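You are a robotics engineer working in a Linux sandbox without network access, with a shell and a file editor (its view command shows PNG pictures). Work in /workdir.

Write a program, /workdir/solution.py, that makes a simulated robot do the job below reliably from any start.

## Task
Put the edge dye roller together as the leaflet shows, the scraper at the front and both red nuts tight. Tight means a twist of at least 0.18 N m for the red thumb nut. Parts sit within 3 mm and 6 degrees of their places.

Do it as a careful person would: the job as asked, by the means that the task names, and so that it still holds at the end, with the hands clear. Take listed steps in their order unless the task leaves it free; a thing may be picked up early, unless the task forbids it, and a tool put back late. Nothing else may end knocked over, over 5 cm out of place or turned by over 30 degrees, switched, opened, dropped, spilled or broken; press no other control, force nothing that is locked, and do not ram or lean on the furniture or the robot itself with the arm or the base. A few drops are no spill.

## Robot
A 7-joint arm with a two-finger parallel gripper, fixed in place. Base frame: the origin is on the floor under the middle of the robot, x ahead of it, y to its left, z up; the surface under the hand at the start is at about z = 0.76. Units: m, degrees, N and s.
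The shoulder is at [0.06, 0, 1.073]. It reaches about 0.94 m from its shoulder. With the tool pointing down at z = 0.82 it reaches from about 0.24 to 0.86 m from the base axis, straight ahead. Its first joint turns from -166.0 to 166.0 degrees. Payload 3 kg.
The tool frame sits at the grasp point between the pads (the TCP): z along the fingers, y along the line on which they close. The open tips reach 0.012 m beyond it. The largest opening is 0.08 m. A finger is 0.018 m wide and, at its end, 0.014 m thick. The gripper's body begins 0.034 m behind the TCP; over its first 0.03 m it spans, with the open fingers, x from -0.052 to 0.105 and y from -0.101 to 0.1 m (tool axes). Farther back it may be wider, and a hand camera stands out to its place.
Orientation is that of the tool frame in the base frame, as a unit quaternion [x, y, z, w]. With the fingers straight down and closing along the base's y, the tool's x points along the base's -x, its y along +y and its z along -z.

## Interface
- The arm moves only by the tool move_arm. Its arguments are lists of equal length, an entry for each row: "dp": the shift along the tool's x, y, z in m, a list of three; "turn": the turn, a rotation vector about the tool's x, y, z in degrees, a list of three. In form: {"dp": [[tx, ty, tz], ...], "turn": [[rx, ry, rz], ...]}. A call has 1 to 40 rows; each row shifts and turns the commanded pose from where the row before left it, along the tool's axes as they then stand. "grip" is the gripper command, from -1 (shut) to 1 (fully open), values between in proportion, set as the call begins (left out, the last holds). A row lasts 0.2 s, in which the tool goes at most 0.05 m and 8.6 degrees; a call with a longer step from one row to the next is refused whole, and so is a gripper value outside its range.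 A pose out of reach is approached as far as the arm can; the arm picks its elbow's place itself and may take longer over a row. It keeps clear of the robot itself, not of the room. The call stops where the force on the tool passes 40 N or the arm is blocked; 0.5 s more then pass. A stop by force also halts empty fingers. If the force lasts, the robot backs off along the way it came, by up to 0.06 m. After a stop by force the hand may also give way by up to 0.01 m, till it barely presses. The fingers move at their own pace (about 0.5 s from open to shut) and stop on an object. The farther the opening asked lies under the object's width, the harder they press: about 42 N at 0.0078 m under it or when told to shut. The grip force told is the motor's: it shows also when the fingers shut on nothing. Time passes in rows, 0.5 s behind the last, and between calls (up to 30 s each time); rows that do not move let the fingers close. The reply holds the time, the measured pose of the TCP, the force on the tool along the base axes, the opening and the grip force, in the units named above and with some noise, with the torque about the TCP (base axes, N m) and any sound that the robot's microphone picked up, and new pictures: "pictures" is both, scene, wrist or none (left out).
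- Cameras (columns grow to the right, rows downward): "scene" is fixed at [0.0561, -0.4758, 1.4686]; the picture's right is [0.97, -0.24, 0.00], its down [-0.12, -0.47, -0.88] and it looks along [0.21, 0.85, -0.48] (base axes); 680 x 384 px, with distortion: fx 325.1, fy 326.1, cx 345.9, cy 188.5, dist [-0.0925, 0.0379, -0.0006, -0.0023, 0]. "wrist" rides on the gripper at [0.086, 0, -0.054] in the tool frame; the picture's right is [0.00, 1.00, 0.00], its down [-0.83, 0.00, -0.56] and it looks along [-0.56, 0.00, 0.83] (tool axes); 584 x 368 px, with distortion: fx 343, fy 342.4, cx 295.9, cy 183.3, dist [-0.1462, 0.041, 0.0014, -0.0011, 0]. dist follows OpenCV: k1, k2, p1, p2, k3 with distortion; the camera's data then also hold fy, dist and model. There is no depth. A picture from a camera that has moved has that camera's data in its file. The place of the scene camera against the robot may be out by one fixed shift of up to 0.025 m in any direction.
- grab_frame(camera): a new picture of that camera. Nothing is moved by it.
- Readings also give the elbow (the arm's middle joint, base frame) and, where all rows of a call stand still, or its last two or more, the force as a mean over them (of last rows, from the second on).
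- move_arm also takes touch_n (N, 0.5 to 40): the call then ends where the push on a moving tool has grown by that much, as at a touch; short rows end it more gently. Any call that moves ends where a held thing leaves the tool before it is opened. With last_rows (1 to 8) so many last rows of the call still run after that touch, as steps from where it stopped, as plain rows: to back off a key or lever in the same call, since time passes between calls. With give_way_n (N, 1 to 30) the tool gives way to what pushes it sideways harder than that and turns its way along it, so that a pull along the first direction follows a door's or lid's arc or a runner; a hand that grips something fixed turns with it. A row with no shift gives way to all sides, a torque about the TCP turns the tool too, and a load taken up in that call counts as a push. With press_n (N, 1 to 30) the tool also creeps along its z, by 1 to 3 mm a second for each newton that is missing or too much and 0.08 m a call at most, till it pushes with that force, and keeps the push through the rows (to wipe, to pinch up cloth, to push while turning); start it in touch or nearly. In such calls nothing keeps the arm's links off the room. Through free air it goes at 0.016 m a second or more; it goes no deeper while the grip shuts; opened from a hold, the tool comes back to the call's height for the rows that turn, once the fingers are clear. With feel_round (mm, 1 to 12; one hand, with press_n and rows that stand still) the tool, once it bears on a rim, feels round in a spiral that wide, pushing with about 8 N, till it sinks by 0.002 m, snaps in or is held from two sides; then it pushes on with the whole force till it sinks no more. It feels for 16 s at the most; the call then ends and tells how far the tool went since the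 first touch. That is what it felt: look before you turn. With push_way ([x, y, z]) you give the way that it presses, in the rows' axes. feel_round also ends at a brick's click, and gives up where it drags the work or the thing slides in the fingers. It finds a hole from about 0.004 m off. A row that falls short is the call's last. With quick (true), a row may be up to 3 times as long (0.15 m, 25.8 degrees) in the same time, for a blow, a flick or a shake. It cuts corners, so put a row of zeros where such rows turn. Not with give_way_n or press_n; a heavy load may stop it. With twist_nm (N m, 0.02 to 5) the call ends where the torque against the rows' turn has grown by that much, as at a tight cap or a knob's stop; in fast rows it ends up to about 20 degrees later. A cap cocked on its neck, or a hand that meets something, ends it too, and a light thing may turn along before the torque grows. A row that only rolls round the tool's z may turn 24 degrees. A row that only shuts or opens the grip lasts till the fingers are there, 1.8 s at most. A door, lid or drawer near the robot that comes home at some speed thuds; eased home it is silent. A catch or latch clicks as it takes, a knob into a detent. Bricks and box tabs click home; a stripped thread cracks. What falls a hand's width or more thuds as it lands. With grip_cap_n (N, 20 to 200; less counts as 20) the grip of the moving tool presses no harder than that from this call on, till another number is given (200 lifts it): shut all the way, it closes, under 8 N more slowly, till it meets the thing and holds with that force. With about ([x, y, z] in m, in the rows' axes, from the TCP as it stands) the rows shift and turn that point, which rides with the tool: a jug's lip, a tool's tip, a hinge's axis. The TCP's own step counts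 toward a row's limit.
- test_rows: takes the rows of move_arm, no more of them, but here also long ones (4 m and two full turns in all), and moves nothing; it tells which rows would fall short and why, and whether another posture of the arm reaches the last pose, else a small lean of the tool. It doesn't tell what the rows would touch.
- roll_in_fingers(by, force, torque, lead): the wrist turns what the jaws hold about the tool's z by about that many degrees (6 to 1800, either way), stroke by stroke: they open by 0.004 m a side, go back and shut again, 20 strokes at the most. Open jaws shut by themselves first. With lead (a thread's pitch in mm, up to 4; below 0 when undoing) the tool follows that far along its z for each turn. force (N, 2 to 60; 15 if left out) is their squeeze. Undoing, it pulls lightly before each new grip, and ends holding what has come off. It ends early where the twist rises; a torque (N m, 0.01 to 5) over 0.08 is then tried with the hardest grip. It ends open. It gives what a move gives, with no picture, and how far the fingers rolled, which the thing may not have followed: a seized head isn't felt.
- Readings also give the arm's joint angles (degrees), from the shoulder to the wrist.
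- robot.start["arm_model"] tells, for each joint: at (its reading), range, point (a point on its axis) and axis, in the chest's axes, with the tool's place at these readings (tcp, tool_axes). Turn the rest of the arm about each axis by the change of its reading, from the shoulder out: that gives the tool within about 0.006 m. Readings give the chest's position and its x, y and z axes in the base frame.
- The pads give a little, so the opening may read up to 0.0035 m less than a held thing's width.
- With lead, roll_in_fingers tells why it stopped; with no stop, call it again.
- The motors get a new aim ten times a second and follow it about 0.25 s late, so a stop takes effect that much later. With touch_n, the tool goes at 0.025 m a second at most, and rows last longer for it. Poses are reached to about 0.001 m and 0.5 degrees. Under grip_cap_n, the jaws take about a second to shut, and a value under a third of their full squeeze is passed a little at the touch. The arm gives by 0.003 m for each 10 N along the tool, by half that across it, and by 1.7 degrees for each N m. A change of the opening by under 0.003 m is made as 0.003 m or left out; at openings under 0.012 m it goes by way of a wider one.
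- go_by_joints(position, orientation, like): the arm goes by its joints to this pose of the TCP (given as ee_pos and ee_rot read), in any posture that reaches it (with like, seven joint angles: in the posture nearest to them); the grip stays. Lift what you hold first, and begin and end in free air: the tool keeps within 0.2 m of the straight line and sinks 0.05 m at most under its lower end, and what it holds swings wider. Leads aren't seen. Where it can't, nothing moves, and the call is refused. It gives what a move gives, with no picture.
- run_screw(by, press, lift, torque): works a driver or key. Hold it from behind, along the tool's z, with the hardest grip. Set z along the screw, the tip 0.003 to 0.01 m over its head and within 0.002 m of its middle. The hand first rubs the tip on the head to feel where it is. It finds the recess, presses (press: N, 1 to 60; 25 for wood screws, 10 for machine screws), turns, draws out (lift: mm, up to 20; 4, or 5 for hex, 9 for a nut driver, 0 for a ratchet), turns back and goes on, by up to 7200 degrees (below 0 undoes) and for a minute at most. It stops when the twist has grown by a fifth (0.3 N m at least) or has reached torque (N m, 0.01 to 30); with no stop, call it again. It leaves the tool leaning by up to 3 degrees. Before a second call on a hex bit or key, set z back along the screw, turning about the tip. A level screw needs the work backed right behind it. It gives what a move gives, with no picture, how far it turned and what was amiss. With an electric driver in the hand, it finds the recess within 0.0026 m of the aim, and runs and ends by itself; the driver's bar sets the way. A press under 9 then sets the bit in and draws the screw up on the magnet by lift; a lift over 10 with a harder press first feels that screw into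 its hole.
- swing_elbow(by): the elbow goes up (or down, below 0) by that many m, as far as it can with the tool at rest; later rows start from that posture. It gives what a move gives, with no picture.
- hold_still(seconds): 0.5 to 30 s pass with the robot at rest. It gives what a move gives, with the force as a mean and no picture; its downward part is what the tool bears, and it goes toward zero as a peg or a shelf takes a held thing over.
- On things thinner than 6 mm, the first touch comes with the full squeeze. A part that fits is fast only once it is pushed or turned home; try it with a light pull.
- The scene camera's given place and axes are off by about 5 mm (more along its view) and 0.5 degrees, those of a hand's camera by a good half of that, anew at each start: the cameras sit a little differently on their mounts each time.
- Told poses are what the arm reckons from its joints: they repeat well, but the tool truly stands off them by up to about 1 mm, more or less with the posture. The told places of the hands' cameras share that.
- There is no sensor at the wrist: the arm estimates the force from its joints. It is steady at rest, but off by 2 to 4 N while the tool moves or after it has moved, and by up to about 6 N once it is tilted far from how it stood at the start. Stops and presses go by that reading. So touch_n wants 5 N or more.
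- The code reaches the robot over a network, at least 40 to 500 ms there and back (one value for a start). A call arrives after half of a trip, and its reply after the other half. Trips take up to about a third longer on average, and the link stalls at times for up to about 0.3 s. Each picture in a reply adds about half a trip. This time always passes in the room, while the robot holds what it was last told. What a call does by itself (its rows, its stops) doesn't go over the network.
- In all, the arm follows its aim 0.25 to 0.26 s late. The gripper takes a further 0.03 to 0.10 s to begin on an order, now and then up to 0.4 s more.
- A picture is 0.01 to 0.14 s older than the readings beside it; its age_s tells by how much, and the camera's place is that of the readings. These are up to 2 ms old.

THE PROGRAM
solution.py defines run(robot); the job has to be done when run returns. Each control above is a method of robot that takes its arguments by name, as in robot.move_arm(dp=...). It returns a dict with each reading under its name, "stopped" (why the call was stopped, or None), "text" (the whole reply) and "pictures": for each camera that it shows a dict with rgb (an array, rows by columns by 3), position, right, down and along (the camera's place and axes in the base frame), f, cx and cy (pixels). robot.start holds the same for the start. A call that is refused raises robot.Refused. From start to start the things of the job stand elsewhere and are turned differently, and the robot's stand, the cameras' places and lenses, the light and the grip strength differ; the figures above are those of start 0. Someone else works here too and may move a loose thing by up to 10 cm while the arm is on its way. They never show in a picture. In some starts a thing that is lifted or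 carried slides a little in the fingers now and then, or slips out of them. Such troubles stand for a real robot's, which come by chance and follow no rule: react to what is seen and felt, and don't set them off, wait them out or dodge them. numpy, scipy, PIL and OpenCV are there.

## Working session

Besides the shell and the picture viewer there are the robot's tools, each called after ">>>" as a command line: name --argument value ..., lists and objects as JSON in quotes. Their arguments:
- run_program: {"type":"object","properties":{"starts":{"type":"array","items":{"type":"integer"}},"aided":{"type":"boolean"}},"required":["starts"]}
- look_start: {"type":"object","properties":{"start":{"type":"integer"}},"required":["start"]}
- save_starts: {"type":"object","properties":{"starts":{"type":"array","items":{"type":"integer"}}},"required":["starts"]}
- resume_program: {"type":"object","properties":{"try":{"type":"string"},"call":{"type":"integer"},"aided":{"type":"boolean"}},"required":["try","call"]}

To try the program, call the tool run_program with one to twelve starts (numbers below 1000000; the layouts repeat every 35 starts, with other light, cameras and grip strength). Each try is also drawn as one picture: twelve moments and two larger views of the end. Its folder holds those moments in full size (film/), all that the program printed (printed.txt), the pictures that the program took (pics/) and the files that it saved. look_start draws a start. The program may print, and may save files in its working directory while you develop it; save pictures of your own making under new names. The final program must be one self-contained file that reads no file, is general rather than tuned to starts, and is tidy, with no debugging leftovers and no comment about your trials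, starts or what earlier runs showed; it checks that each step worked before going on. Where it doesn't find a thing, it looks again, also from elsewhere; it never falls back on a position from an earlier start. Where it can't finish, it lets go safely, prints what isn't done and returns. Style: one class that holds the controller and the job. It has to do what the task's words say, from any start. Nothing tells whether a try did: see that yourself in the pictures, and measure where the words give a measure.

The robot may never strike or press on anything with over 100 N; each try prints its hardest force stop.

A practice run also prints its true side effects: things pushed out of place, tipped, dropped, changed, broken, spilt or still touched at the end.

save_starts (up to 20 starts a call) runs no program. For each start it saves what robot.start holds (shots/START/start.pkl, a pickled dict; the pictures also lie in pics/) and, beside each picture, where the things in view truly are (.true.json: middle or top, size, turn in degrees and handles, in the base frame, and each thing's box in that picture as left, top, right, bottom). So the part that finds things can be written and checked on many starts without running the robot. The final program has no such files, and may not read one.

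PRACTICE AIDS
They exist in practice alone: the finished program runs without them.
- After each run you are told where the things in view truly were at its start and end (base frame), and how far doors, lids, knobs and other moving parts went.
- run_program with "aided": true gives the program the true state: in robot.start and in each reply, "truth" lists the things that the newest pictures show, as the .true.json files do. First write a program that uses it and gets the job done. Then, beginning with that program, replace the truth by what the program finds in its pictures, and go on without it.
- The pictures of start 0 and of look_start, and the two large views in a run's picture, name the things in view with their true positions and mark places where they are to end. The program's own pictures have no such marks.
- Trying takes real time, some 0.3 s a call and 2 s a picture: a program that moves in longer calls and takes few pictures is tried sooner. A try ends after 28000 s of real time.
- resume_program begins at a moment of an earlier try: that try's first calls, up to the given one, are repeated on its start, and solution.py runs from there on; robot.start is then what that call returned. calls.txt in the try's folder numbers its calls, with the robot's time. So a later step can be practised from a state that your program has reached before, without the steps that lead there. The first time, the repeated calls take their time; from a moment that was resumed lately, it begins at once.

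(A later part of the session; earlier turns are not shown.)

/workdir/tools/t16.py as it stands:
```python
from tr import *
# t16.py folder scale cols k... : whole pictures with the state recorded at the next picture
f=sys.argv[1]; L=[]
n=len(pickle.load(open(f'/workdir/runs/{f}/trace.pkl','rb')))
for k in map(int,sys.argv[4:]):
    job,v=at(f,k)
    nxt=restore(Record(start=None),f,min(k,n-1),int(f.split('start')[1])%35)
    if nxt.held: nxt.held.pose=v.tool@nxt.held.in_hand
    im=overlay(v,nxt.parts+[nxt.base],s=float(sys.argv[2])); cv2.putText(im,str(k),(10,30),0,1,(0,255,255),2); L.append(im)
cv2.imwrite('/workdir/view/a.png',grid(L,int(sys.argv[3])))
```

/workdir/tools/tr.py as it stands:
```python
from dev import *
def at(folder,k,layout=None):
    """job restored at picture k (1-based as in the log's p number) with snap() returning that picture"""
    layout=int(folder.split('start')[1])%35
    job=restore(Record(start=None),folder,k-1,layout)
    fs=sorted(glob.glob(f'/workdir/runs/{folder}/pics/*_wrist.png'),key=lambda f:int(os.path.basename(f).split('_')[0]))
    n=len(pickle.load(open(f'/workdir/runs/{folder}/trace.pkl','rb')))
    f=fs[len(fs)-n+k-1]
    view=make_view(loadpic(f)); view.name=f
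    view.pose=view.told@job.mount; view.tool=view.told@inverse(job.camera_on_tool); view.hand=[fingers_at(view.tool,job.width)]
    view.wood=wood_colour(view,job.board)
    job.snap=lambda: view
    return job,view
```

```bash
cd /workdir/runs; awk -F'[c ]' '$2>=28 && $2<=182' 025_start15/log.txt | grep -v "  off" | cut -c1-170 | uniq; cd ../tools; export OMP_NUM_THREADS=1; python t16.py 025_start15 1.0 3 14 22 32 38 47 53
```

```text
[c28 p12] gripped 55.4 37.9 [1.6 1.  0.7] [-0.06 -0.27  0.12  0.14 -0.17  0.4 ]
[c30 p12] DROP dye tank [  8.53 -61.68  94.97]
[c33 p12] MISHAP the dye tank slipped out of the fingers
[c37 p13]   base 0.61 [-0.04 -0.13  0.46  0.03  0.02 -0.03]
[c41 p15] inspect dye tank 0.01 [ -2.11   2.85  27.1   20.65 174.04 -12.73]
[c51 p20] inspect dye tank 0.27 [ 0.04  0.44 -6.51  1.31  0.31 -1.15]
[c55 p22] inspect dye tank 0.2 [-23.82 -16.96   1.72 -94.33 150.15   7.03]
[c59 p24] inspect dye tank 0.14 [ 5.58 -5.34 -2.81 -3.   -3.84  5.03]
[c59 p24]    [('scrap', [-261, -88, 0, 0, 1, 0], 0.63), ('beari', [-118, 17, 0, 0, 0, 86], 0.69), ('beari', [-292, -132, 0, 0, 0, 55], 0.65), ('rolle', [170, -85, 24, 0, 
[c63 p26] inspect dye tank 0.72 [   8.51    8.76  -29.5   106.48 -144.58  -11.38]
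[c63 p26] plan dye tank 15.54 74 [   0.     -2.49   29.74 -120.95  120.95   12.71] [ 0.  0. 20.  0.  0.  0.]
[c66 p27] refit dye tank 0.71 0.73 [ 0.4   0.19  0.35  0.24 -0.19  0.04]
[c72 p27] gripped 55.1 38.6 [ 1.8 -0.8 -1.9] [-0.12  0.11  0.03  0.43  0.11  0.08]
[c75 p28] sight dye tank 0.65 [ 1.25  0.23  0.09  0.03  0.08 -0.23]
[c75 p28]   base 0.52 [ 0.38  0.37 -1.19  0.11 -0.04  0.13]
[c78 p29] sight dye tank 0.64 [-0.02 -0.04 -0.05  0.01 -0.06  0.02]
[c78 p29]   base 0.5 [ 0.14  0.05 -0.18  0.08 -0.08 -0.1 ]
[c80 p30] sight dye tank 0.64 [-0.    0.04  0.07 -0.02  0.09 -0.03]
[c80 p30]   base 0.52 [-0.1  -0.04  0.28  0.1  -0.07  0.04]
[c82 p31] sight dye tank 0.65 [-0.02 -0.04 -0.04  0.04 -0.04  0.03]
[c82 p31]   base 0.52 [ 0.    0.01 -0.26  0.05 -0.08 -0.09]
[c83 p31]    stopped: stopped in row 5: the force on the tool changed by as much as was asked; the commanded pose now lies on the ro [ 1.3  0.9 -0.3]
[c83 p31]   lowered [-0.44 -0.28  0.52 -0.01  0.09  0.01] [ 1.3  0.9 -0.3]
[c86 p32]   base 0.58 [ 0.13  0.03  0.15  0.08 -0.07  0.07]
[c86 p32] sits dye tank 0.67 0.67 [-0.23  0.17  0.59  0.16 -0.26  0.  ] [-0.24  0.17  0.67  0.22 -0.3   0.01]
[c90 p34] inspect scraper 0.59 [ 1.45  0.3  -0.02 -0.2  -2.65  0.13]
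[c90 p34] plan scraper 13.68 66 [   0.      0.63   35.97  124.19 -124.19    6.51] [  0.  -24.4  24.3   0.    0.    0. ]
[c93 p35] refit scraper 0.59 0.6 [-0.68 -0.5  -0.21 -0.38  0.9  -0.3 ]
[c97 p35] gripped 47.2 37.8 [-0.2  0.3 -0.2] [-0.3   0.19 -0.06  0.25  0.2  -0.06]
[c99 p35] DROP scraper [-56.13 -37.07  85.69]
[c102 p35] MISHAP the scraper slipped out of the fingers
[c106 p36]   base 0.59 [-0.32  0.    0.75 -0.01  0.   -0.1 ]
[c110 p38] inspect scraper 0.0 [ 1.71  0.08 -7.27  2.91 -0.2  -1.77]
[c120 p43] inspect scraper 0.39 [-0.35 -0.56  4.48 -1.59  1.92  0.47]
[c124 p45] inspect scraper 0.34 [  1.89  -5.43   7.58 -15.46  -7.45   3.53]
[c124 p45]    [('beari', [-118, 17, 0, 0, 0, 86], 0.69), ('beari', [-292, -132, 0, 0, 0, 55], 0.65), ('rolle', [170, -85, 24, 0, 0, 0], 0.59), ('fence', [202, 31, -1, 0, 
[c128 p47] inspect scraper 0.66 [ 0.88  0.97 -1.84  0.18  0.43  1.03]
[c128 p47] plan scraper 39.71 21 [-18.95   0.    35.35   0.   132.     0.  ] [  0.  -24.4  24.3   0.    0.  180. ]
[c131 p48] refit scraper 0.65 0.65 [ 0.15 -0.16  0.07 -0.28  0.33 -0.55]
[c138 p48] gripped 2.3 38.2 [-0.4  2.4 -2.8] [-0.37  0.46  0.65  0.28 -0.21  0.02]
[c141 p49] sight scraper 0.65 [-0.39  0.19  0.5  -0.04  0.13  0.01]
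[c141 p49]   base 0.58 [-0.09  0.76 -0.42  0.15 -0.1   0.08]
[c144 p50] sight scraper 0.66 [-0.9  -0.15  1.4   0.15  0.44 -0.04]
[c144 p50]   base 0.54 [ 0.01 -0.04  0.31  0.17 -0.1  -0.  ]
[c146 p51] sight scraper 0.69 [-0.62 -0.04  0.95  0.03  0.31 -0.04]
[c146 p51]   base 0.55 [ 0.01 -0.06 -0.12  0.15 -0.11  0.04]
[c148 p52] sight scraper 0.68 [ 0.16 -0.03  0.99  0.03 -0.28 -0.01]
[c148 p52]   base 0.53 [-0.38  0.37 -0.37 -0.17 -0.25  0.12]
[c149 p52]    stopped: stopped in row 5: the force on the tool changed by as much as was asked; the commanded pose now lies on the ro [ 2.2 -2.8  0.6]
[c149 p52]   lowered [ 0.46 -0.3  24.91  0.24  0.16 -0.03] [ 2.2 -2.8  0.6]
[c150 p52]    stopped: stopped in row 2: it sank and bears again, or is held from two sides; the commanded pose is now the measured o [ 1.5 -1.3  3.3]
[c151 p53] sight scraper 0.0 [ 0. -0.  0.  0.  0. -0.]
[c151 p53] MISHAP the scraper does not lie in the fingers as it should
[c158 p54]   base 0.42 [ 0.09 -1.17  0.59  0.04  0.   -0.15]
[c162 p56] inspect scraper 0.11 [-0.92  0.05  2.86 -1.77 -2.78 -0.49]
[c172 p61] inspect scraper 0.36 [ 1.24  1.01 -0.45  0.12 -1.17  3.69]
[c176 p63] inspect scraper 0.36 [ 1.37  1.15 -1.46  0.66 -1.22  3.75]
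[c176 p63]    [('beari', [-118, 17, 0, 0, 0, 86], 0.69), ('beari', [-292, -132, 0, 0, 0, 55], 0.65), ('rolle', [170, -85, 24, 0, 0, 0], 0.59), ('fence', [202, 31, -1, 0, 
[c180 p65] inspect scraper 0.65 [ 0.04 -0.35 -0.31  0.26  0.13  0.38]
[c180 p65] NO GRASP scraper
[c180 p65] PARK scraper 17.84 21 [-14.   0.  30.   0.  90.   0.] [-248.26   -3.81   24.01  -10.43   89.47   10.86]
```

View /workdir/view/a.png

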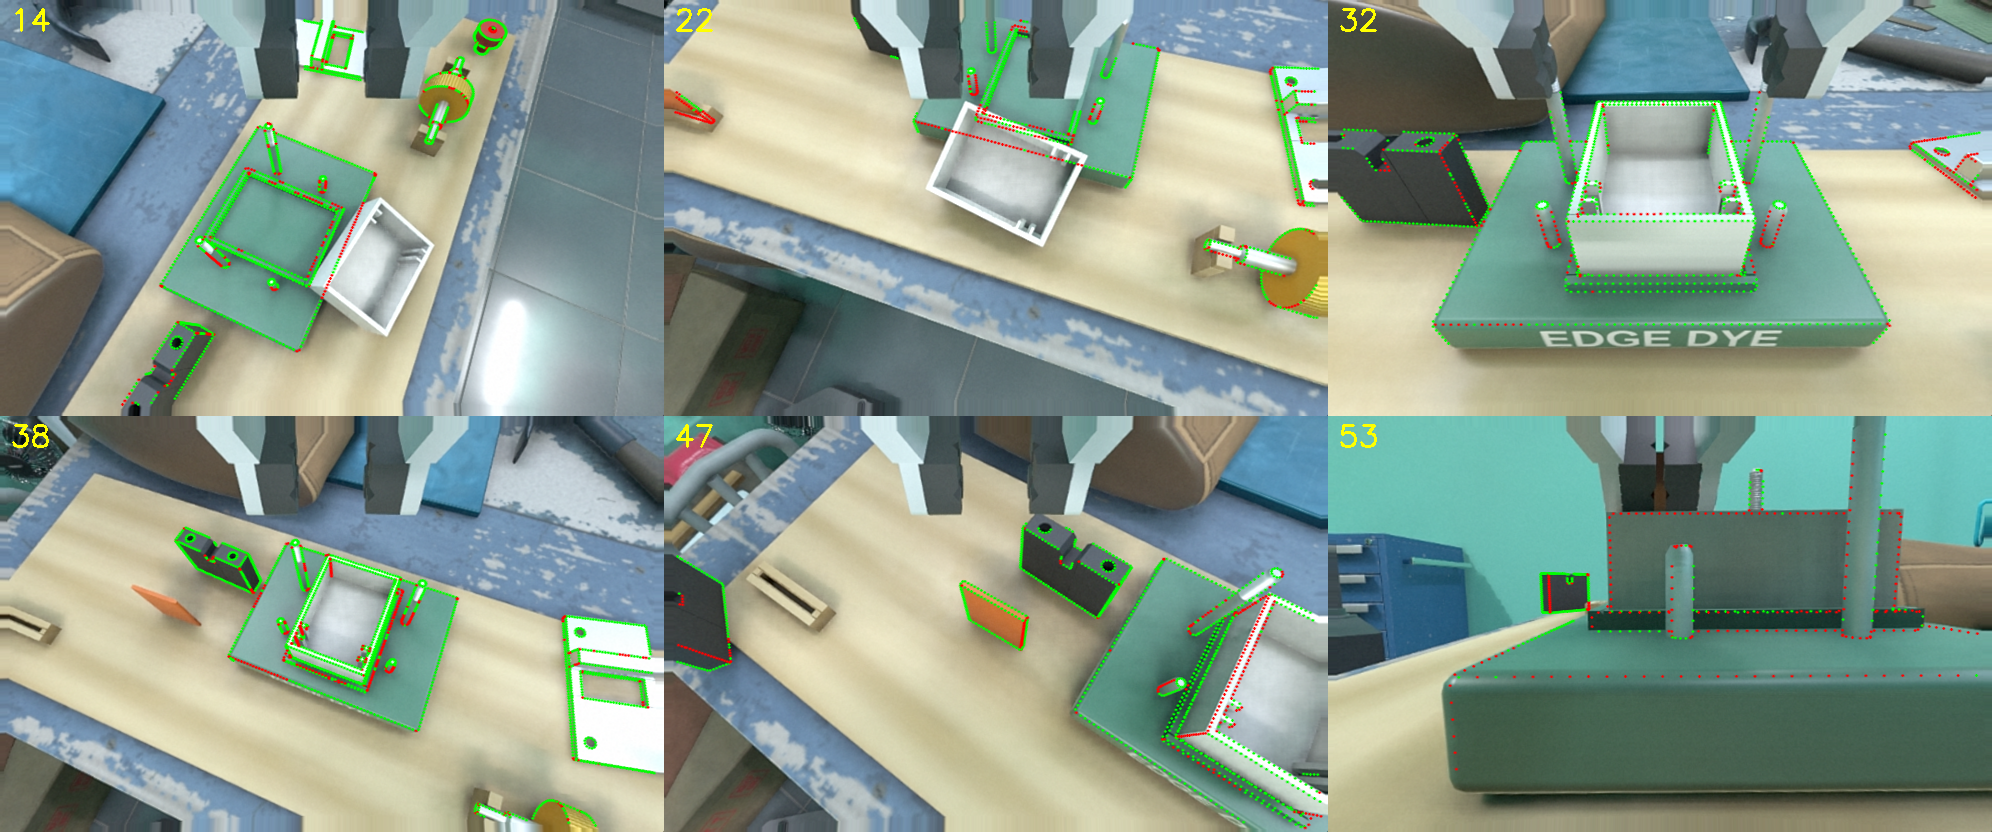

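```bash
cd /workdir/runs; awk -F'[c ]' '$2>=255' 025_start6/log.txt | cut -c1-150 | uniq;  awk -F'[c ]' '$2>=279' 025_start23/log.txt | cut -c1-150 | uniq; cd ../tools; export OMP_NUM_THREADS=1; python t16.py 025_start6 1.0 3 88 89 90; cp ../view/a.png ../view/b.png; python t16.py 025_start23 1.0 3 92 93 94; python -c "
import cv2,numpy as np; cv2.imwrite('../view/a.png',np.vstack([cv2.imread('../view/b.png'),cv2.imread('../view/a.png')]))"
```

```text
[c255 p84] DROP fence plate [ 25.87   9.91 110.56]
[c258 p84] MISHAP the fence plate slipped out of the fingers
[c262 p85]   base 0.57 [ 0.16 -0.04  0.04 -0.07 -0.02 -0.08]
[c266 p87] inspect fence plate 0.13 [  -1.04    0.33   -8.41   -8.06   18.53 -175.91]
[c272 p90]    [('thumb', [270, -85, 0, 0, 0, -5], 0.71), ('thumb', [286, 1, 0, 0, 0, -2], 0.7)]
[c276 p92] inspect fence plate 0.06 [-4.34  0.6  -6.67 -0.35  1.57  0.13]
[c280 p94] inspect fence plate 0.0 [  -0.74   -0.58    3.03 -114.8  -112.8   -75.76]
[c284 p96] inspect fence plate 0.0 [-0.41 -0.76 -1.72  2.96 -2.07  4.36]
[c288 p98] inspect fence plate 0.01 [ 0.36  3.06 -1.63  0.03  0.39  4.93]
[c288 p98]    [('thumb', [270, -85, 0, 0, 0, -5], 0.71), ('thumb', [286, 1, 0, 0, 0, -2], 0.7)]
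[c296 p102]    [('thumb', [270, -85, 0, 0, 0, -5], 0.71), ('thumb', [286, 1, 0, 0, 0, -2], 0.7)]
[c302 p104] inspect fence plate 0.18 [ 0.32  1.03 -3.76 -0.83  3.51 -0.52]
[c302 p104]    [('thumb', [270, -85, 0, 0, 0, -5], 0.71), ('thumb', [286, 1, 0, 0, 0, -2], 0.7)]
[c310 p108]    [('thumb', [270, -85, 0, 0, 0, -5], 0.71), ('thumb', [286, 1, 0, 0, 0, -2], 0.7)]
[c318 p112]    [('thumb', [270, -85, 0, 0, 0, -5], 0.71), ('thumb', [286, 1, 0, 0, 0, -2], 0.7)]
[c279 p88] DROP fence plate [ 39.29   9.8  109.82]
[c282 p88] MISHAP the fence plate slipped out of the fingers
[c286 p89]   base 0.47 [-0.35  0.11 -0.21 -0.02 -0.03  0.02]
[c290 p91] inspect fence plate 0.09 [  -1.59   -0.9    -3.82  -14.48    9.9  -173.89]
[c296 p94]    [('thumb', [289, -10, 0, -1, 0, 0], 0.7), ('thumb', [270, -84, 0, -1, 0, 1], 0.69)]
[c300 p96] inspect fence plate 0.05 [-0.16  1.88 -3.43 -1.28  8.64  1.19]
[c304 p98] inspect fence plate 0.02 [ 0.67 -5.84  1.77  0.44 -3.23 -3.03]
[c308 p100] inspect fence plate 0.01 [ 0.68 -2.7   4.42  5.92 -0.38  4.  ]
[c312 p102] inspect fence plate 0.02 [ -2.59   0.81  -0.51 121.01 117.66 -55.56]
[c312 p102]    [('thumb', [289, -10, 0, -1, 0, 0], 0.7), ('thumb', [270, -84, 0, -1, 0, 1], 0.69)]
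[c320 p106]    [('thumb', [289, -10, 0, -1, 0, 0], 0.7), ('thumb', [270, -84, 0, -1, 0, 1], 0.69)]
```

View /workdir/view/a.png

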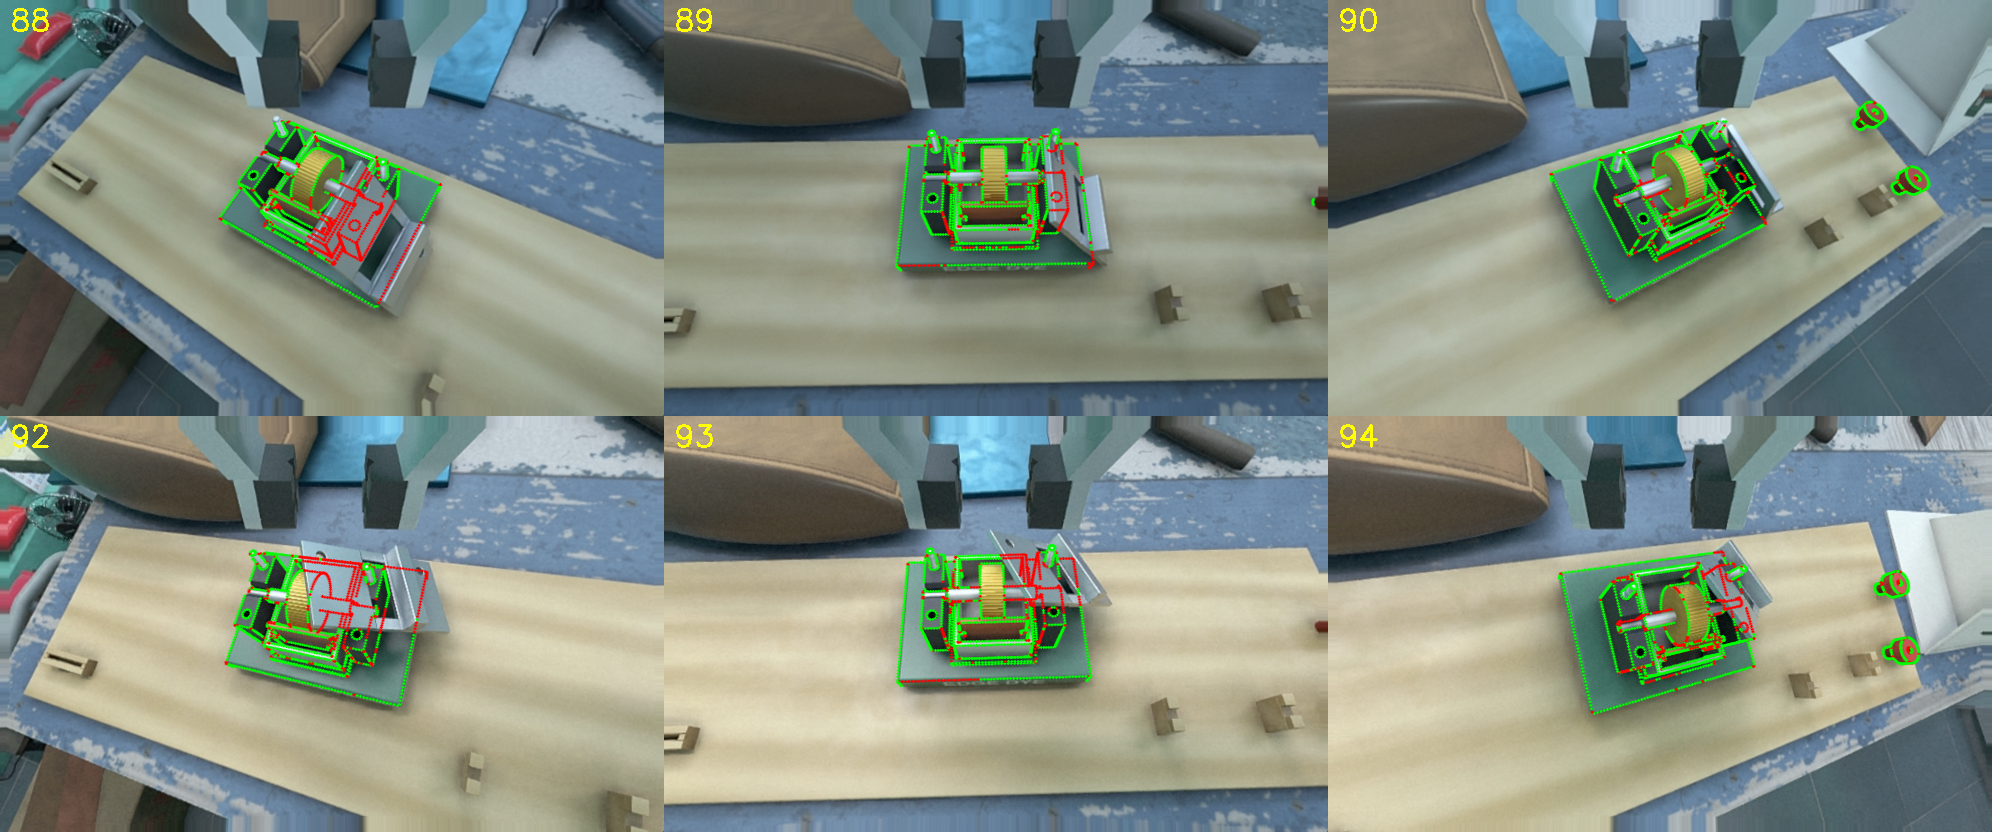

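```bash
cd /workdir; ls; wc src/*.py; cat src/a_geometry.py src/b_parts.py
```

```text
build.sh
exp
pics
runs
shots
solution.py
src
src_old1
src_old2
start0
tools
view
  214  1131  8469 src/a_geometry.py
  178  1546 10464 src/b_parts.py
  152  1097  8617 src/c_vision.py
  176  1230  9339 src/d_search.py
  278  1676 14903 src/e_robot.py
   78   514  4664 src/f_find.py
  195  1457 12290 src/g_hands.py
   65   463  3638 src/h_nuts.py
  137   719  6754 src/z_run.py
   61   193  2066 src/zz_dev.py
 1534 10026 81204 total
from itertools import product
from types import SimpleNamespace as Record

import cv2
import numpy as np
from scipy.spatial.transform import Rotation

X, Y, Z = np.eye(3)


# ---------------------------------------------------------------- poses

def shift(x=0.0, y=0.0, z=0.0):
    pose = np.eye(4)
    pose[:3, 3] = x, y, z
    return pose


def spin(axis, degrees):
    pose = np.eye(4)
    pose[:3, :3] = Rotation.from_rotvec(np.radians(degrees) * np.asarray(axis, float)).as_matrix()
    return pose


def spin_about(point, axis, degrees):
    return shift(*point) @ spin(axis, degrees) @ shift(*-np.asarray(point, float))


def inverse(pose):
    back = np.eye(4)
    back[:3, :3] = pose[:3, :3].T
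    back[:3, 3] = -pose[:3, :3].T @ pose[:3, 3]
    return back


def place(pose, points):
    return np.asarray(points, float) @ pose[:3, :3].T + pose[:3, 3]


def place_all(poses, points):
    return points @ poses[:, :3, :3].transpose(0, 2, 1) + poses[:, None, :3, 3]


def unit(vector):
    return vector / np.maximum(np.linalg.norm(vector, axis=-1, keepdims=True), 1e-9)


def turn_of(matrix):
    """The rotation vector, in degrees."""
    return np.degrees(Rotation.from_matrix(matrix[:3, :3]).as_rotvec())


def offset(first, second):
    """Shift and turn that lead from one pose to another, along the outer axes."""
    return np.r_[second[:3, 3] - first[:3, 3], turn_of(second[:3, :3] @ first[:3, :3].T)]


def nudged(pose, step):
    """The pose after a shift and a turn about its origin, along the outer axes."""
    new = spin(step[3:], 1.0) @ pose
    new[:3, 3] = pose[:3, 3] + step[:3]
    return new


def raised(pose, height):
    return shift(0, 0, height) @ pose


def levelled(pose):
    return shift(*pose[:3, 3]) @ spin(Z, np.degrees(np.arctan2(pose[1, 0], pose[0, 0])))


def dot(a, b):
    return (a * b).sum(-1)


def angle_between(a, b):
    return np.degrees(np.arccos(np.clip(dot(unit(a), unit(b)), -1, 1)))


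def swing(pose, way):
    """The least turn that points a pose's z axis that way."""
    return unit(np.cross(pose[:3, 2], way)) * angle_between(pose[:3, 2], way)


def wrap(degrees):
    return (degrees + 180.0) % 360.0 - 180.0


# ---------------------------------------------------------------- shapes

def box(x0, x1, y0, y1, z0, z1):
    """A solid as one row: middle, half sizes, and which axes are round."""
    low, high = np.array([x0, y0, z0], float), np.array([x1, y1, z1], float)
    return np.r_[(low + high) / 2, abs(high - low) / 2, 0, 0, 0]


def post(x, y, radius, z0, z1):
    return np.array([x, y, (z0 + z1) / 2, radius, radius, abs(z1 - z0) / 2, 1, 1, 0])


def axle(radius, x0, x1):
    return np.array([(x0 + x1) / 2, 0, 0, abs(x1 - x0) / 2, radius, radius, 0, 1, 1])


def distance(solids, points):
    """Signed distance from each point to the nearest solid."""
    if not len(solids):
        return np.full(len(points), 1e6)
    middle, half, bent = solids.T.reshape(3, 3, -1, 1)
    away = abs(points.T.copy()[:, None] - middle)
    gap = np.where(bent > 0, np.sqrt((away * away * bent).sum(0)), away) - half
    outside = np.sqrt((np.maximum(gap, 0) ** 2 * (1 - bent / 2)).sum(0))
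    return (outside + np.minimum(gap.max(0), 0)).min(0)


def blocked(solids, points, eye, grow):
    """Whether a solid, grown by so much, lies between each point and the eye."""
    middle, half, bent = solids.T.reshape(3, 3, -1, 1)
    half, start, ray = half + grow, points.T.copy()[:, None] - middle, (eye - points).T.copy()[:, None]
    ray = np.where(abs(ray) < 1e-6, 1e-6, ray)
    one, two = (-half - start) / ray, (half - start) / ray
    enter, leave = np.minimum(one, two).max(0), np.maximum(one, two).min(0)
    a = np.maximum((ray * ray * bent).sum(0), 1e-9)
    b = (ray * start * bent).sum(0)
    c = (start * start * bent).sum(0) - (half * bent).max(0) ** 2
    square = b * b - a * c
    root = np.sqrt(np.maximum(square, 0))
    is_round = bent.any(0)
    enter = np.where(is_round, np.maximum(enter, (-b - root) / a), enter)
    leave = np.where(is_round, np.minimum(leave, (-b + root) / a), leave)
    return ((np.maximum(enter, 0) < np.minimum(leave, 1)) & (~is_round | (square > 0))).any(0)


def spread(half, step):
    count = max(1, int(round(2 * half / step)))
    return (np.arange(count) + 0.5) / count * 2 - 1


def rims(solid, step):
    """Points along the edges of one solid: place, direction and the two faces' normals."""
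    middle, half, bent = solid[:3], solid[3:6], solid[6:]
    rows = []
    for k in range(3):
        along, u, v = np.roll(np.eye(3), -k, axis=0)
        if not bent.any():
            for i, j, s in product((-1, 1), (-1, 1), spread(half[k], step)):
                rows.append([middle + half * (s * along + i * u + j * v), along, i * u, j * v])
        elif not bent[k]:
            for i, s in product((-1, 1), np.pi * spread(max(np.pi * (half @ u), 6 * step), step)):
                out = np.cos(s) * u + np.sin(s) * v
                rows.append([middle + half * (i * along + out), np.cross(along, out), i * along, out])
    return rows


def skin(solid, step):
    """Points all over the surface of one solid."""
    middle, half, bent = solid[:3], solid[3:6], solid[6:]
    grid = np.array(list(product(*[np.linspace(-1, 1, int(np.ceil(2 * h / step)) + 1) for h in half])))
    grid = grid[abs(grid).max(1) > 0.999]
    if bent.any():
        scale = abs(grid * bent).max(1) / np.maximum(np.linalg.norm(grid * bent, axis=1), 1e-9)
        grid = np.where(bent > 0, grid * scale[:, None], grid)
    return middle + half * grid


def shape(solids, holes=(), blunt=(), step=2.0):
    """A body made of solids, with its sharp edges (none inside the blunt zones), its skin and points under that."""
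    solids, holes, blunt = (np.reshape(s, (-1, 9)) for s in (solids, holes, blunt))
    rows = np.array([row for solid in [*solids, *holes] for row in rims(solid, step)])
    filled = 0
    for i, j in product((-0.2, 0.2), repeat=2):
        probe = rows[:, 0] + i * rows[:, 2] + j * rows[:, 3]
        filled = filled + ((distance(solids, probe) < 0) & (distance(holes, probe) > 0))
    rows = rows[(filled % 2 == 1) & (distance(blunt, rows[:, 0]) > 0)]
    rows = rows[np.sort(np.unique(np.round(rows[:, 0], 1), axis=0, return_index=True)[1])]
    points = np.vstack([skin(solid, 2 * step) for solid in solids])
    points = points[distance(solids, points) > -0.1]
    core = np.vstack([skin(np.r_[s[:3], np.maximum(s[3:6] - 2.5, 0.1), s[6:]], 2 * step) for s in solids])
    middle = (points.min(0) + points.max(0)) / 2
    return Record(solids=solids, blunt=blunt, edges=rows[:, 0], ways=rows[:, 1], faces=rows[:, 2:], step=step,
                  skin=points, core=core[distance(holes, core) > 1.5], middle=middle,
                  radius=np.linalg.norm(points - middle, axis=1).max())


def joined(forms, shifts):
    """One shape out of several, each shifted to its place in the first."""
    rows = [(form.solids + np.r_[by, np.zeros(6)], form.blunt + np.r_[by, np.zeros(6)], form.edges + by, form.ways, form.faces)
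            for form, by in zip(forms, shifts)]
    solids, blunt, edges, ways, faces = map(np.concatenate, zip(*rows))
    return Record(solids=solids, blunt=blunt, edges=edges, ways=ways, faces=faces, step=forms[0].step,
                  middle=forms[0].middle, radius=np.linalg.norm(edges - forms[0].middle, axis=1).max())


def outline(form, eye):
    """The edges of a shape and the flanks of its round solids: points, directions, and faces turned to the eye."""
    points, ways = [form.edges], [form.ways]
    facing = (dot(form.faces, (eye - form.edges)[:, None]) > 0).sum(1)
    for solid in form.solids[form.solids[:, 6:].any(1)]:
        middle, half, bent = solid[:3], solid[3:6], solid[6:]
        along, radius, toward = 1 - bent, (half * bent).max(), (eye - middle) * bent
        if np.linalg.norm(toward) > 1.5 * radius:
            cos = radius / np.linalg.norm(toward)
            run = spread(half @ along, form.step)[:, None] * half * along
            for side in (-1, 1):
                out = cos * unit(toward) + side * np.sqrt(1 - cos * cos) * np.cross(along, unit(toward))
                flank = middle + radius * out + run
                flank = flank[distance(form.blunt, flank) > 0]
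                points.append(flank)
                ways.append(np.tile(along, (len(flank), 1)))
                facing = np.r_[facing, np.ones(len(flank))]
    return np.vstack(points), np.vstack(ways), facing


# ---------------------------------------------------------------- the kit (mm)

SIDES = (-1, 1)
BASE = shape([box(-74.2, 74.2, -54.3, 54.3, 0, 19.3), box(-72, 72, -52, 52, 19, 19.8),
              *[box(-32.5, 32.5, 39 * s, 42.4 * s, 19.8, 24.6) for s in SIDES],
              *[box(29.2 * s, 32.5 * s, -39, 39, 19.8, 24.6) for s in SIDES],
              *[post(42 * s, 20, 2.85, 19.8, 81.5) for s in SIDES], *[post(42 * s, 20, 2, 80, 82.3) for s in SIDES],
              *[post(42 * s, -20, 2.4, 19.8, 39.5) for s in SIDES], *[post(42 * s, -20, 2, 39, 40.1) for s in SIDES]],
             blunt=[box(-80, 80, -60, 60, -1, 4), box(-50, 50, 10, 30, 80, 82), box(-50, 50, -30, -10, 38, 39.8),
                    *[box(70 * s, 73 * s, -53, 53, 18, 21) for s in SIDES],
                    *[box(-73, 73, 50 * s, 53 * s, 18, 21) for s in SIDES]], step=2.5)
TANK = shape([box(-28, 28, -38, 38, 1.5, 3.5), box(-26.5, 26.5, -36.5, 36.5, 0, 2),
              *[box(25 * s, 28 * s, -38, 38, 3, 30) for s in SIDES],
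              *[box(-25, 25, 35 * s, 38 * s, 3, 30) for s in SIDES],
              *[box(20.2 * s, 25 * s, y - 1, y + 1, 3, 30) for s in SIDES for y in (-28.5, -20.3)]],
             blunt=[box(-24.5, 24.5, -33, -18, 0, 27), box(-27, 27, -37, 37, -1, 2)])
SCRAPER = shape([box(-24, 24, -1.5, 1.5, 0, 38)])
BLOCK = shape([box(-6.9, 6.9, -29.9, 29.9, 0, 33), *[box(-6.9, 6.9, 3.5 * s, 29.9 * s, 32, 43.8) for s in SIDES]],
              holes=[post(0, 20 * s, 3.45, 0, 43.8) for s in SIDES], blunt=[box(-8, 8, -6, 6, 40, 45)])
ROLLER = shape([axle(21.85, -8, 8), axle(4.95, -32.2, 32.2), axle(2.85, -50, 50)])
PLATE = shape([*[box(10.3 * s, 54.9 * s, -30, 30, 0, 3.9) for s in SIDES],
               *[box(-11, 11, 22.4 * s, 30 * s, 0, 3.9) for s in SIDES], box(12.4, 23.4, -29.8, 29.8, 3, 15.7)],
              holes=[post(42 * s, 20, 3.6, 0, 3.9) for s in SIDES])
NUT = shape([post(0, 0, 13.8, 14.1, 24.9), post(0, 0, 6.8, 0, 15)], holes=[post(0, 0, 3.1, 0, 24.9)], step=1.5)


# In the base's frame: x along the board, y away from the lettered front, z up from the board's top.
BOARD = box(-310, 310, -135, 75, -9, 0)
BENCH_TOP = -9.0
SPOTS = np.array(list(product(np.arange(-372.0, 340, 3), np.arange(-171.0, 110, 3))))
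BENCH_HEIGHT = 760.0
APPROACH = 40.0
RELEASE = 8.0
NUT_OPENING = 37.6
PLATE_TOP = 68.0
THREAD = 6.0
PITCH = 1.0
TWIST = 0.22
NUT_GRIP = 30
CHEST = np.array([0, 0, 1.073])
HOLDERS = shape([*[box(-288, -232, -90 + 2 * s, -90 + 7 * s, 0, 12) for s in SIDES],
                 *[box(170 + 36 * i, 170 + 44 * i, -85 + 3.5 * j, -85 + 12 * j, 0, 28) for i in SIDES for j in SIDES],
                 *[box(170 + 36 * i, 170 + 44 * i, -90, -80, 0, 22) for i in SIDES]])
HOLDER_TOP = shift(-260, -90, 12)
# The tops of board and bench are set 3 mm low here, since the fingertips may go down till they touch them.
ROOM = Record(middle=np.zeros(3), radius=2000.0, solids=np.array([
    box(-310, 310, -135, 75, -20, -3), box(-900, 900, -175, 900, -60, BENCH_TOP - 3),
    box(-900, -90, 95, 900, BENCH_TOP, 50), box(-90, 900, 130, 900, BENCH_TOP, 28),
    box(340, 900, -110, 200, BENCH_TOP, 265)]))

# Shares of an outline that a picture bears out.
SURE, LIKELY, CHANCE = 0.55, 0.45, 0.3

# Colours as ranges of log red/green, log blue/green and log brightness, each less that of the board's wood.
USUAL_WOOD = np.array([0.05, -0.19, -0.45])
WOOD = [(-0.1, 0.14), (-0.16, 0.09), (-0.7, 0.6)]
GREEN = [(-0.8, -0.24), (-0.02, 0.25), (-1.1, 0.3)]


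def resting(form, turn=np.eye(4), period=360):
    """A way to lie on a flat top, and the turn about the vertical after which it looks the same."""
    middle = place(turn, form.middle)
    return shift(-middle[0], -middle[1], -place(turn, form.skin)[:, 2].min()) @ turn, period


def grasps(form, axis, width, pivots, rank=0.0, step=2.0):
    """Tool poses in a part's frame that close along an axis, from all round it and to all depths.

    The deeper and the more centrally the pads hold the part, the lower is a grasp's cost."""
    start = Y if abs(axis @ Z) > 0.5 else -Z
    frame = np.eye(4)
    frame[:3, :3] = np.c_[np.cross(axis, start), axis, start]
    leans = np.array([spin(axis, lean) @ frame for lean in range(0, 360, 6)])
    backs = np.array([shift(0, 0, -back) for back in np.arange(-10, 21, step)])
    tools = np.concatenate([(shift(*pivot) @ leans[:, None] @ backs).reshape(-1, 4, 4) for pivot in pivots])
    pad = np.array(list(product(np.arange(-8.5, 9, 1.7), [width / 2 - 1.2], np.arange(-9.5, 12, 1.5))))
    holds = np.all([distance(form.solids, place_all(tools, pad * (1, s, 1)).reshape(-1, 3)) < 0 for s in SIDES], 0)
    holds = holds.reshape(len(tools), -1)
    area, depth = 2.5 * holds.sum(1), (holds * (12 - pad[:, 2])).max(1)
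    askew = np.linalg.norm(np.cross(form.middle - tools[:, :3, 3], tools[:, :3, 2]), axis=1)
    costs = rank + 150 / (depth + 3) + 150 / (area + 3) + 0.12 * askew
    return [Record(tool=tool @ half, width=width, cost=cost)
            for tool, cost in zip(tools[area > 0], costs[area > 0]) for half in HALF_TURN]


def kind_of(name, form, colour, rests, holds, twins, seats, lead, slides_home=0.0, coloured=None, flat=()):
    """A kind of part: lead is how high over its seat it first meets the others, and it may be let go slides_home short."""
    perches = [HOLDER_TOP @ spin(Z, yaw) @ resting(form, turn)[0] for turn in flat for yaw in range(0, 360, 30)]
    return Record(name=name, form=form, colour=colour, rests=rests, twins=twins, seats=seats, lead=lead, perches=perches,
                  slides_home=slides_home, coloured=form.core if coloured is None else coloured, grasps=holds,
                  tools=np.array([grasp.tool for grasp in holds]), costs=np.array([grasp.cost for grasp in holds]))


SAME, HALF_TURN = [np.eye(4)], [np.eye(4), spin(Z, 180)]
BASE_KIND = kind_of("base", BASE, GREEN, [resting(BASE)], [], SAME, [], 0)
KINDS = [
    kind_of("dye tank", TANK, [(-0.22, -0.02), (0.05, 0.26), (-0.85, 0.7)],
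            [resting(TANK), resting(TANK, spin(X, 90))],
            grasps(TANK, X, 56, product([0], (0, -12, 12), [18]))
            + grasps(TANK, Y, 76, [(0, 0, 18)], 8)
            + grasps(TANK, Y, 3, [(0, 36.5, 18), (0, -36.5, 18)], 4)
            + grasps(TANK, X, 3, [(26.5 * s, 0, 18) for s in SIDES], 4),
            SAME, [shift(0, 0, 20)], 5),
    kind_of("scraper", SCRAPER, [(0.25, 1.1), (-1.3, 0.0), (-2.0, 0.4)],
            [resting(SCRAPER, period=180), resting(SCRAPER, spin(X, 90), 180)],
            grasps(SCRAPER, X, 48, product([0], [0], (8, 19, 30)), step=1.0)
            + grasps(SCRAPER, Y, 3, product((0, -13, 13), [0], [30]), 10),
            [half @ spin_about((0, 0, 19), X, a) for half in HALF_TURN for a in (0, 180)], [shift(0, -24.4, 24.3)], 26, 9,
            flat=[spin(X, 90)]),
    kind_of("bearing block", BLOCK, [(-0.45, 0.05), (-0.06, 0.42), (-3.5, -0.6)],
            [resting(BLOCK, period=180), resting(BLOCK, spin(Y, 90))],
            grasps(BLOCK, X, 14, product([0], (-16, 0, 16), [30])) + grasps(BLOCK, Y, 60, product([0], [0], (16, 30)))
            + grasps(BLOCK, Z, 44, [(0, 0, 21.9)], 4, 1.0),
            HALF_TURN, [shift(42 * s, 0, 20) for s in SIDES], 62, flat=[spin(Y, 90)]),
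    kind_of("roller", ROLLER, [(-0.02, 0.34), (-1.8, -0.25), (-1.4, 0.6)],
            [resting(ROLLER, period=180), resting(ROLLER, spin(Y, 23))],
            grasps(ROLLER, X, 16, [(0, 0, 0)], step=1.0),
            [half @ spin(X, a) for half in HALF_TURN for a in range(0, 360, 6)], [shift(0, 0, 56)], 11,
            coloured=ROLLER.core[np.hypot(*ROLLER.core[:, 1:].T) > 12]),
    kind_of("fence plate", PLATE, [(-0.25, -0.02), (0.09, 0.33), (-0.3, 1.0)],
            [resting(PLATE)],
            grasps(PLATE, Y, 60, product((14, 18, 22), [0], [8]), step=1.0)
            + grasps(PLATE, X, 11, product([17.9], (0, -14, 14), [10]), 3),
            SAME, [shift(0, 0, 64)], 18),
    kind_of("thumb nut", NUT, [(0.33, 1.6), (-0.2, 0.45), (-2.2, 0.5)],
            [resting(NUT, spin(X, tip), 360 if tip % 180 else 1) for tip in (0, 64, 180, 90)],
            [grasp for a in range(0, 180, 20) for grasp in grasps(NUT, spin(Z, a)[:3, 0], 27.6, [(0, 0, 19.5)], step=3.0)],
            [spin(Z, a) for a in range(0, 360, 20)], [shift(42 * s, 20, PLATE_TOP + THREAD) for s in SIDES], 8.5)]
THUMB_NUT = KINDS[-1]


def finger_solids(width):
    gap = width / 2
    return np.array([solid for s in SIDES for solid in (
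        box(-9, 9, s * gap, s * (gap + 14), -6, 12), box(-10, 10, s * (gap + 3), s * (gap + 21), -18, -6),
        box(-11, 11, s * (gap + 3), s * (gap + 27), -34, -18))])


FINGER_SKIN = np.vstack([skin(solid, 4) for solid in finger_solids(0)[3:]])
PALM_SKIN = np.vstack([skin(box(-32, 32, -102, 102, -48, -34), 5), skin(box(-50, 32, -102, 102, -126, -48), 14),
                       skin(box(66, 106, -16, 16, -76, -34), 8), skin(post(0, 0, 60, -260, -126), 30)])
TIP_CORNERS = np.array([*product((-9, 9), (-16, 16), [12])])
HAND_CORNERS = np.array([*TIP_CORNERS, *product((-33, 33), (-102, 102), [-33]), (-51, 0, -47), (107, 0, -33)])


def hand_skin(width):
    finger = FINGER_SKIN + (0, width / 2, 0)
    return np.vstack([finger, finger * (1, -1, 1), PALM_SKIN])


def fingers_at(tool, width):
    return Record(pose=tool, form=Record(solids=finger_solids(width), middle=np.zeros(3), radius=width / 2 + 46))


def clearance(points, bodies, enough=20.0):
    """The least distance from the points to the bodies, counted up to what is enough."""
    least, points = enough, points.T.copy()
    for body in bodies:
        solids, local = body.form.solids, body.pose[:3, :3].T @ (points - body.pose[:3, 3:])
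        low, high = solids[:, :3] - solids[:, 3:6] - max(least, 0), solids[:, :3] + solids[:, 3:6] + max(least, 0)
        near = ((low < local.max(1)) & (high > local.min(1))).all(1)
        if near.any():
            inside = ((local > low[near].min(0)[:, None]) & (local < high[near].max(0)[:, None])).all(0)
            least = distance(solids[near], local[:, inside].T).min(initial=least)
    return least


def tightness(room):
    """The cost of having only so much room round the hand."""
    return 20 / min(room, 8) - 2.5 if room > 1.5 else np.inf


def is_close(form, first, second):
    """Whether two poses of a part are the same, for the purposes of the job."""
    moved = np.linalg.norm(place(first, form.middle) - place(second, form.middle))
    return moved < 2.5 and np.linalg.norm(offset(first, second)[3:]) < 5
```

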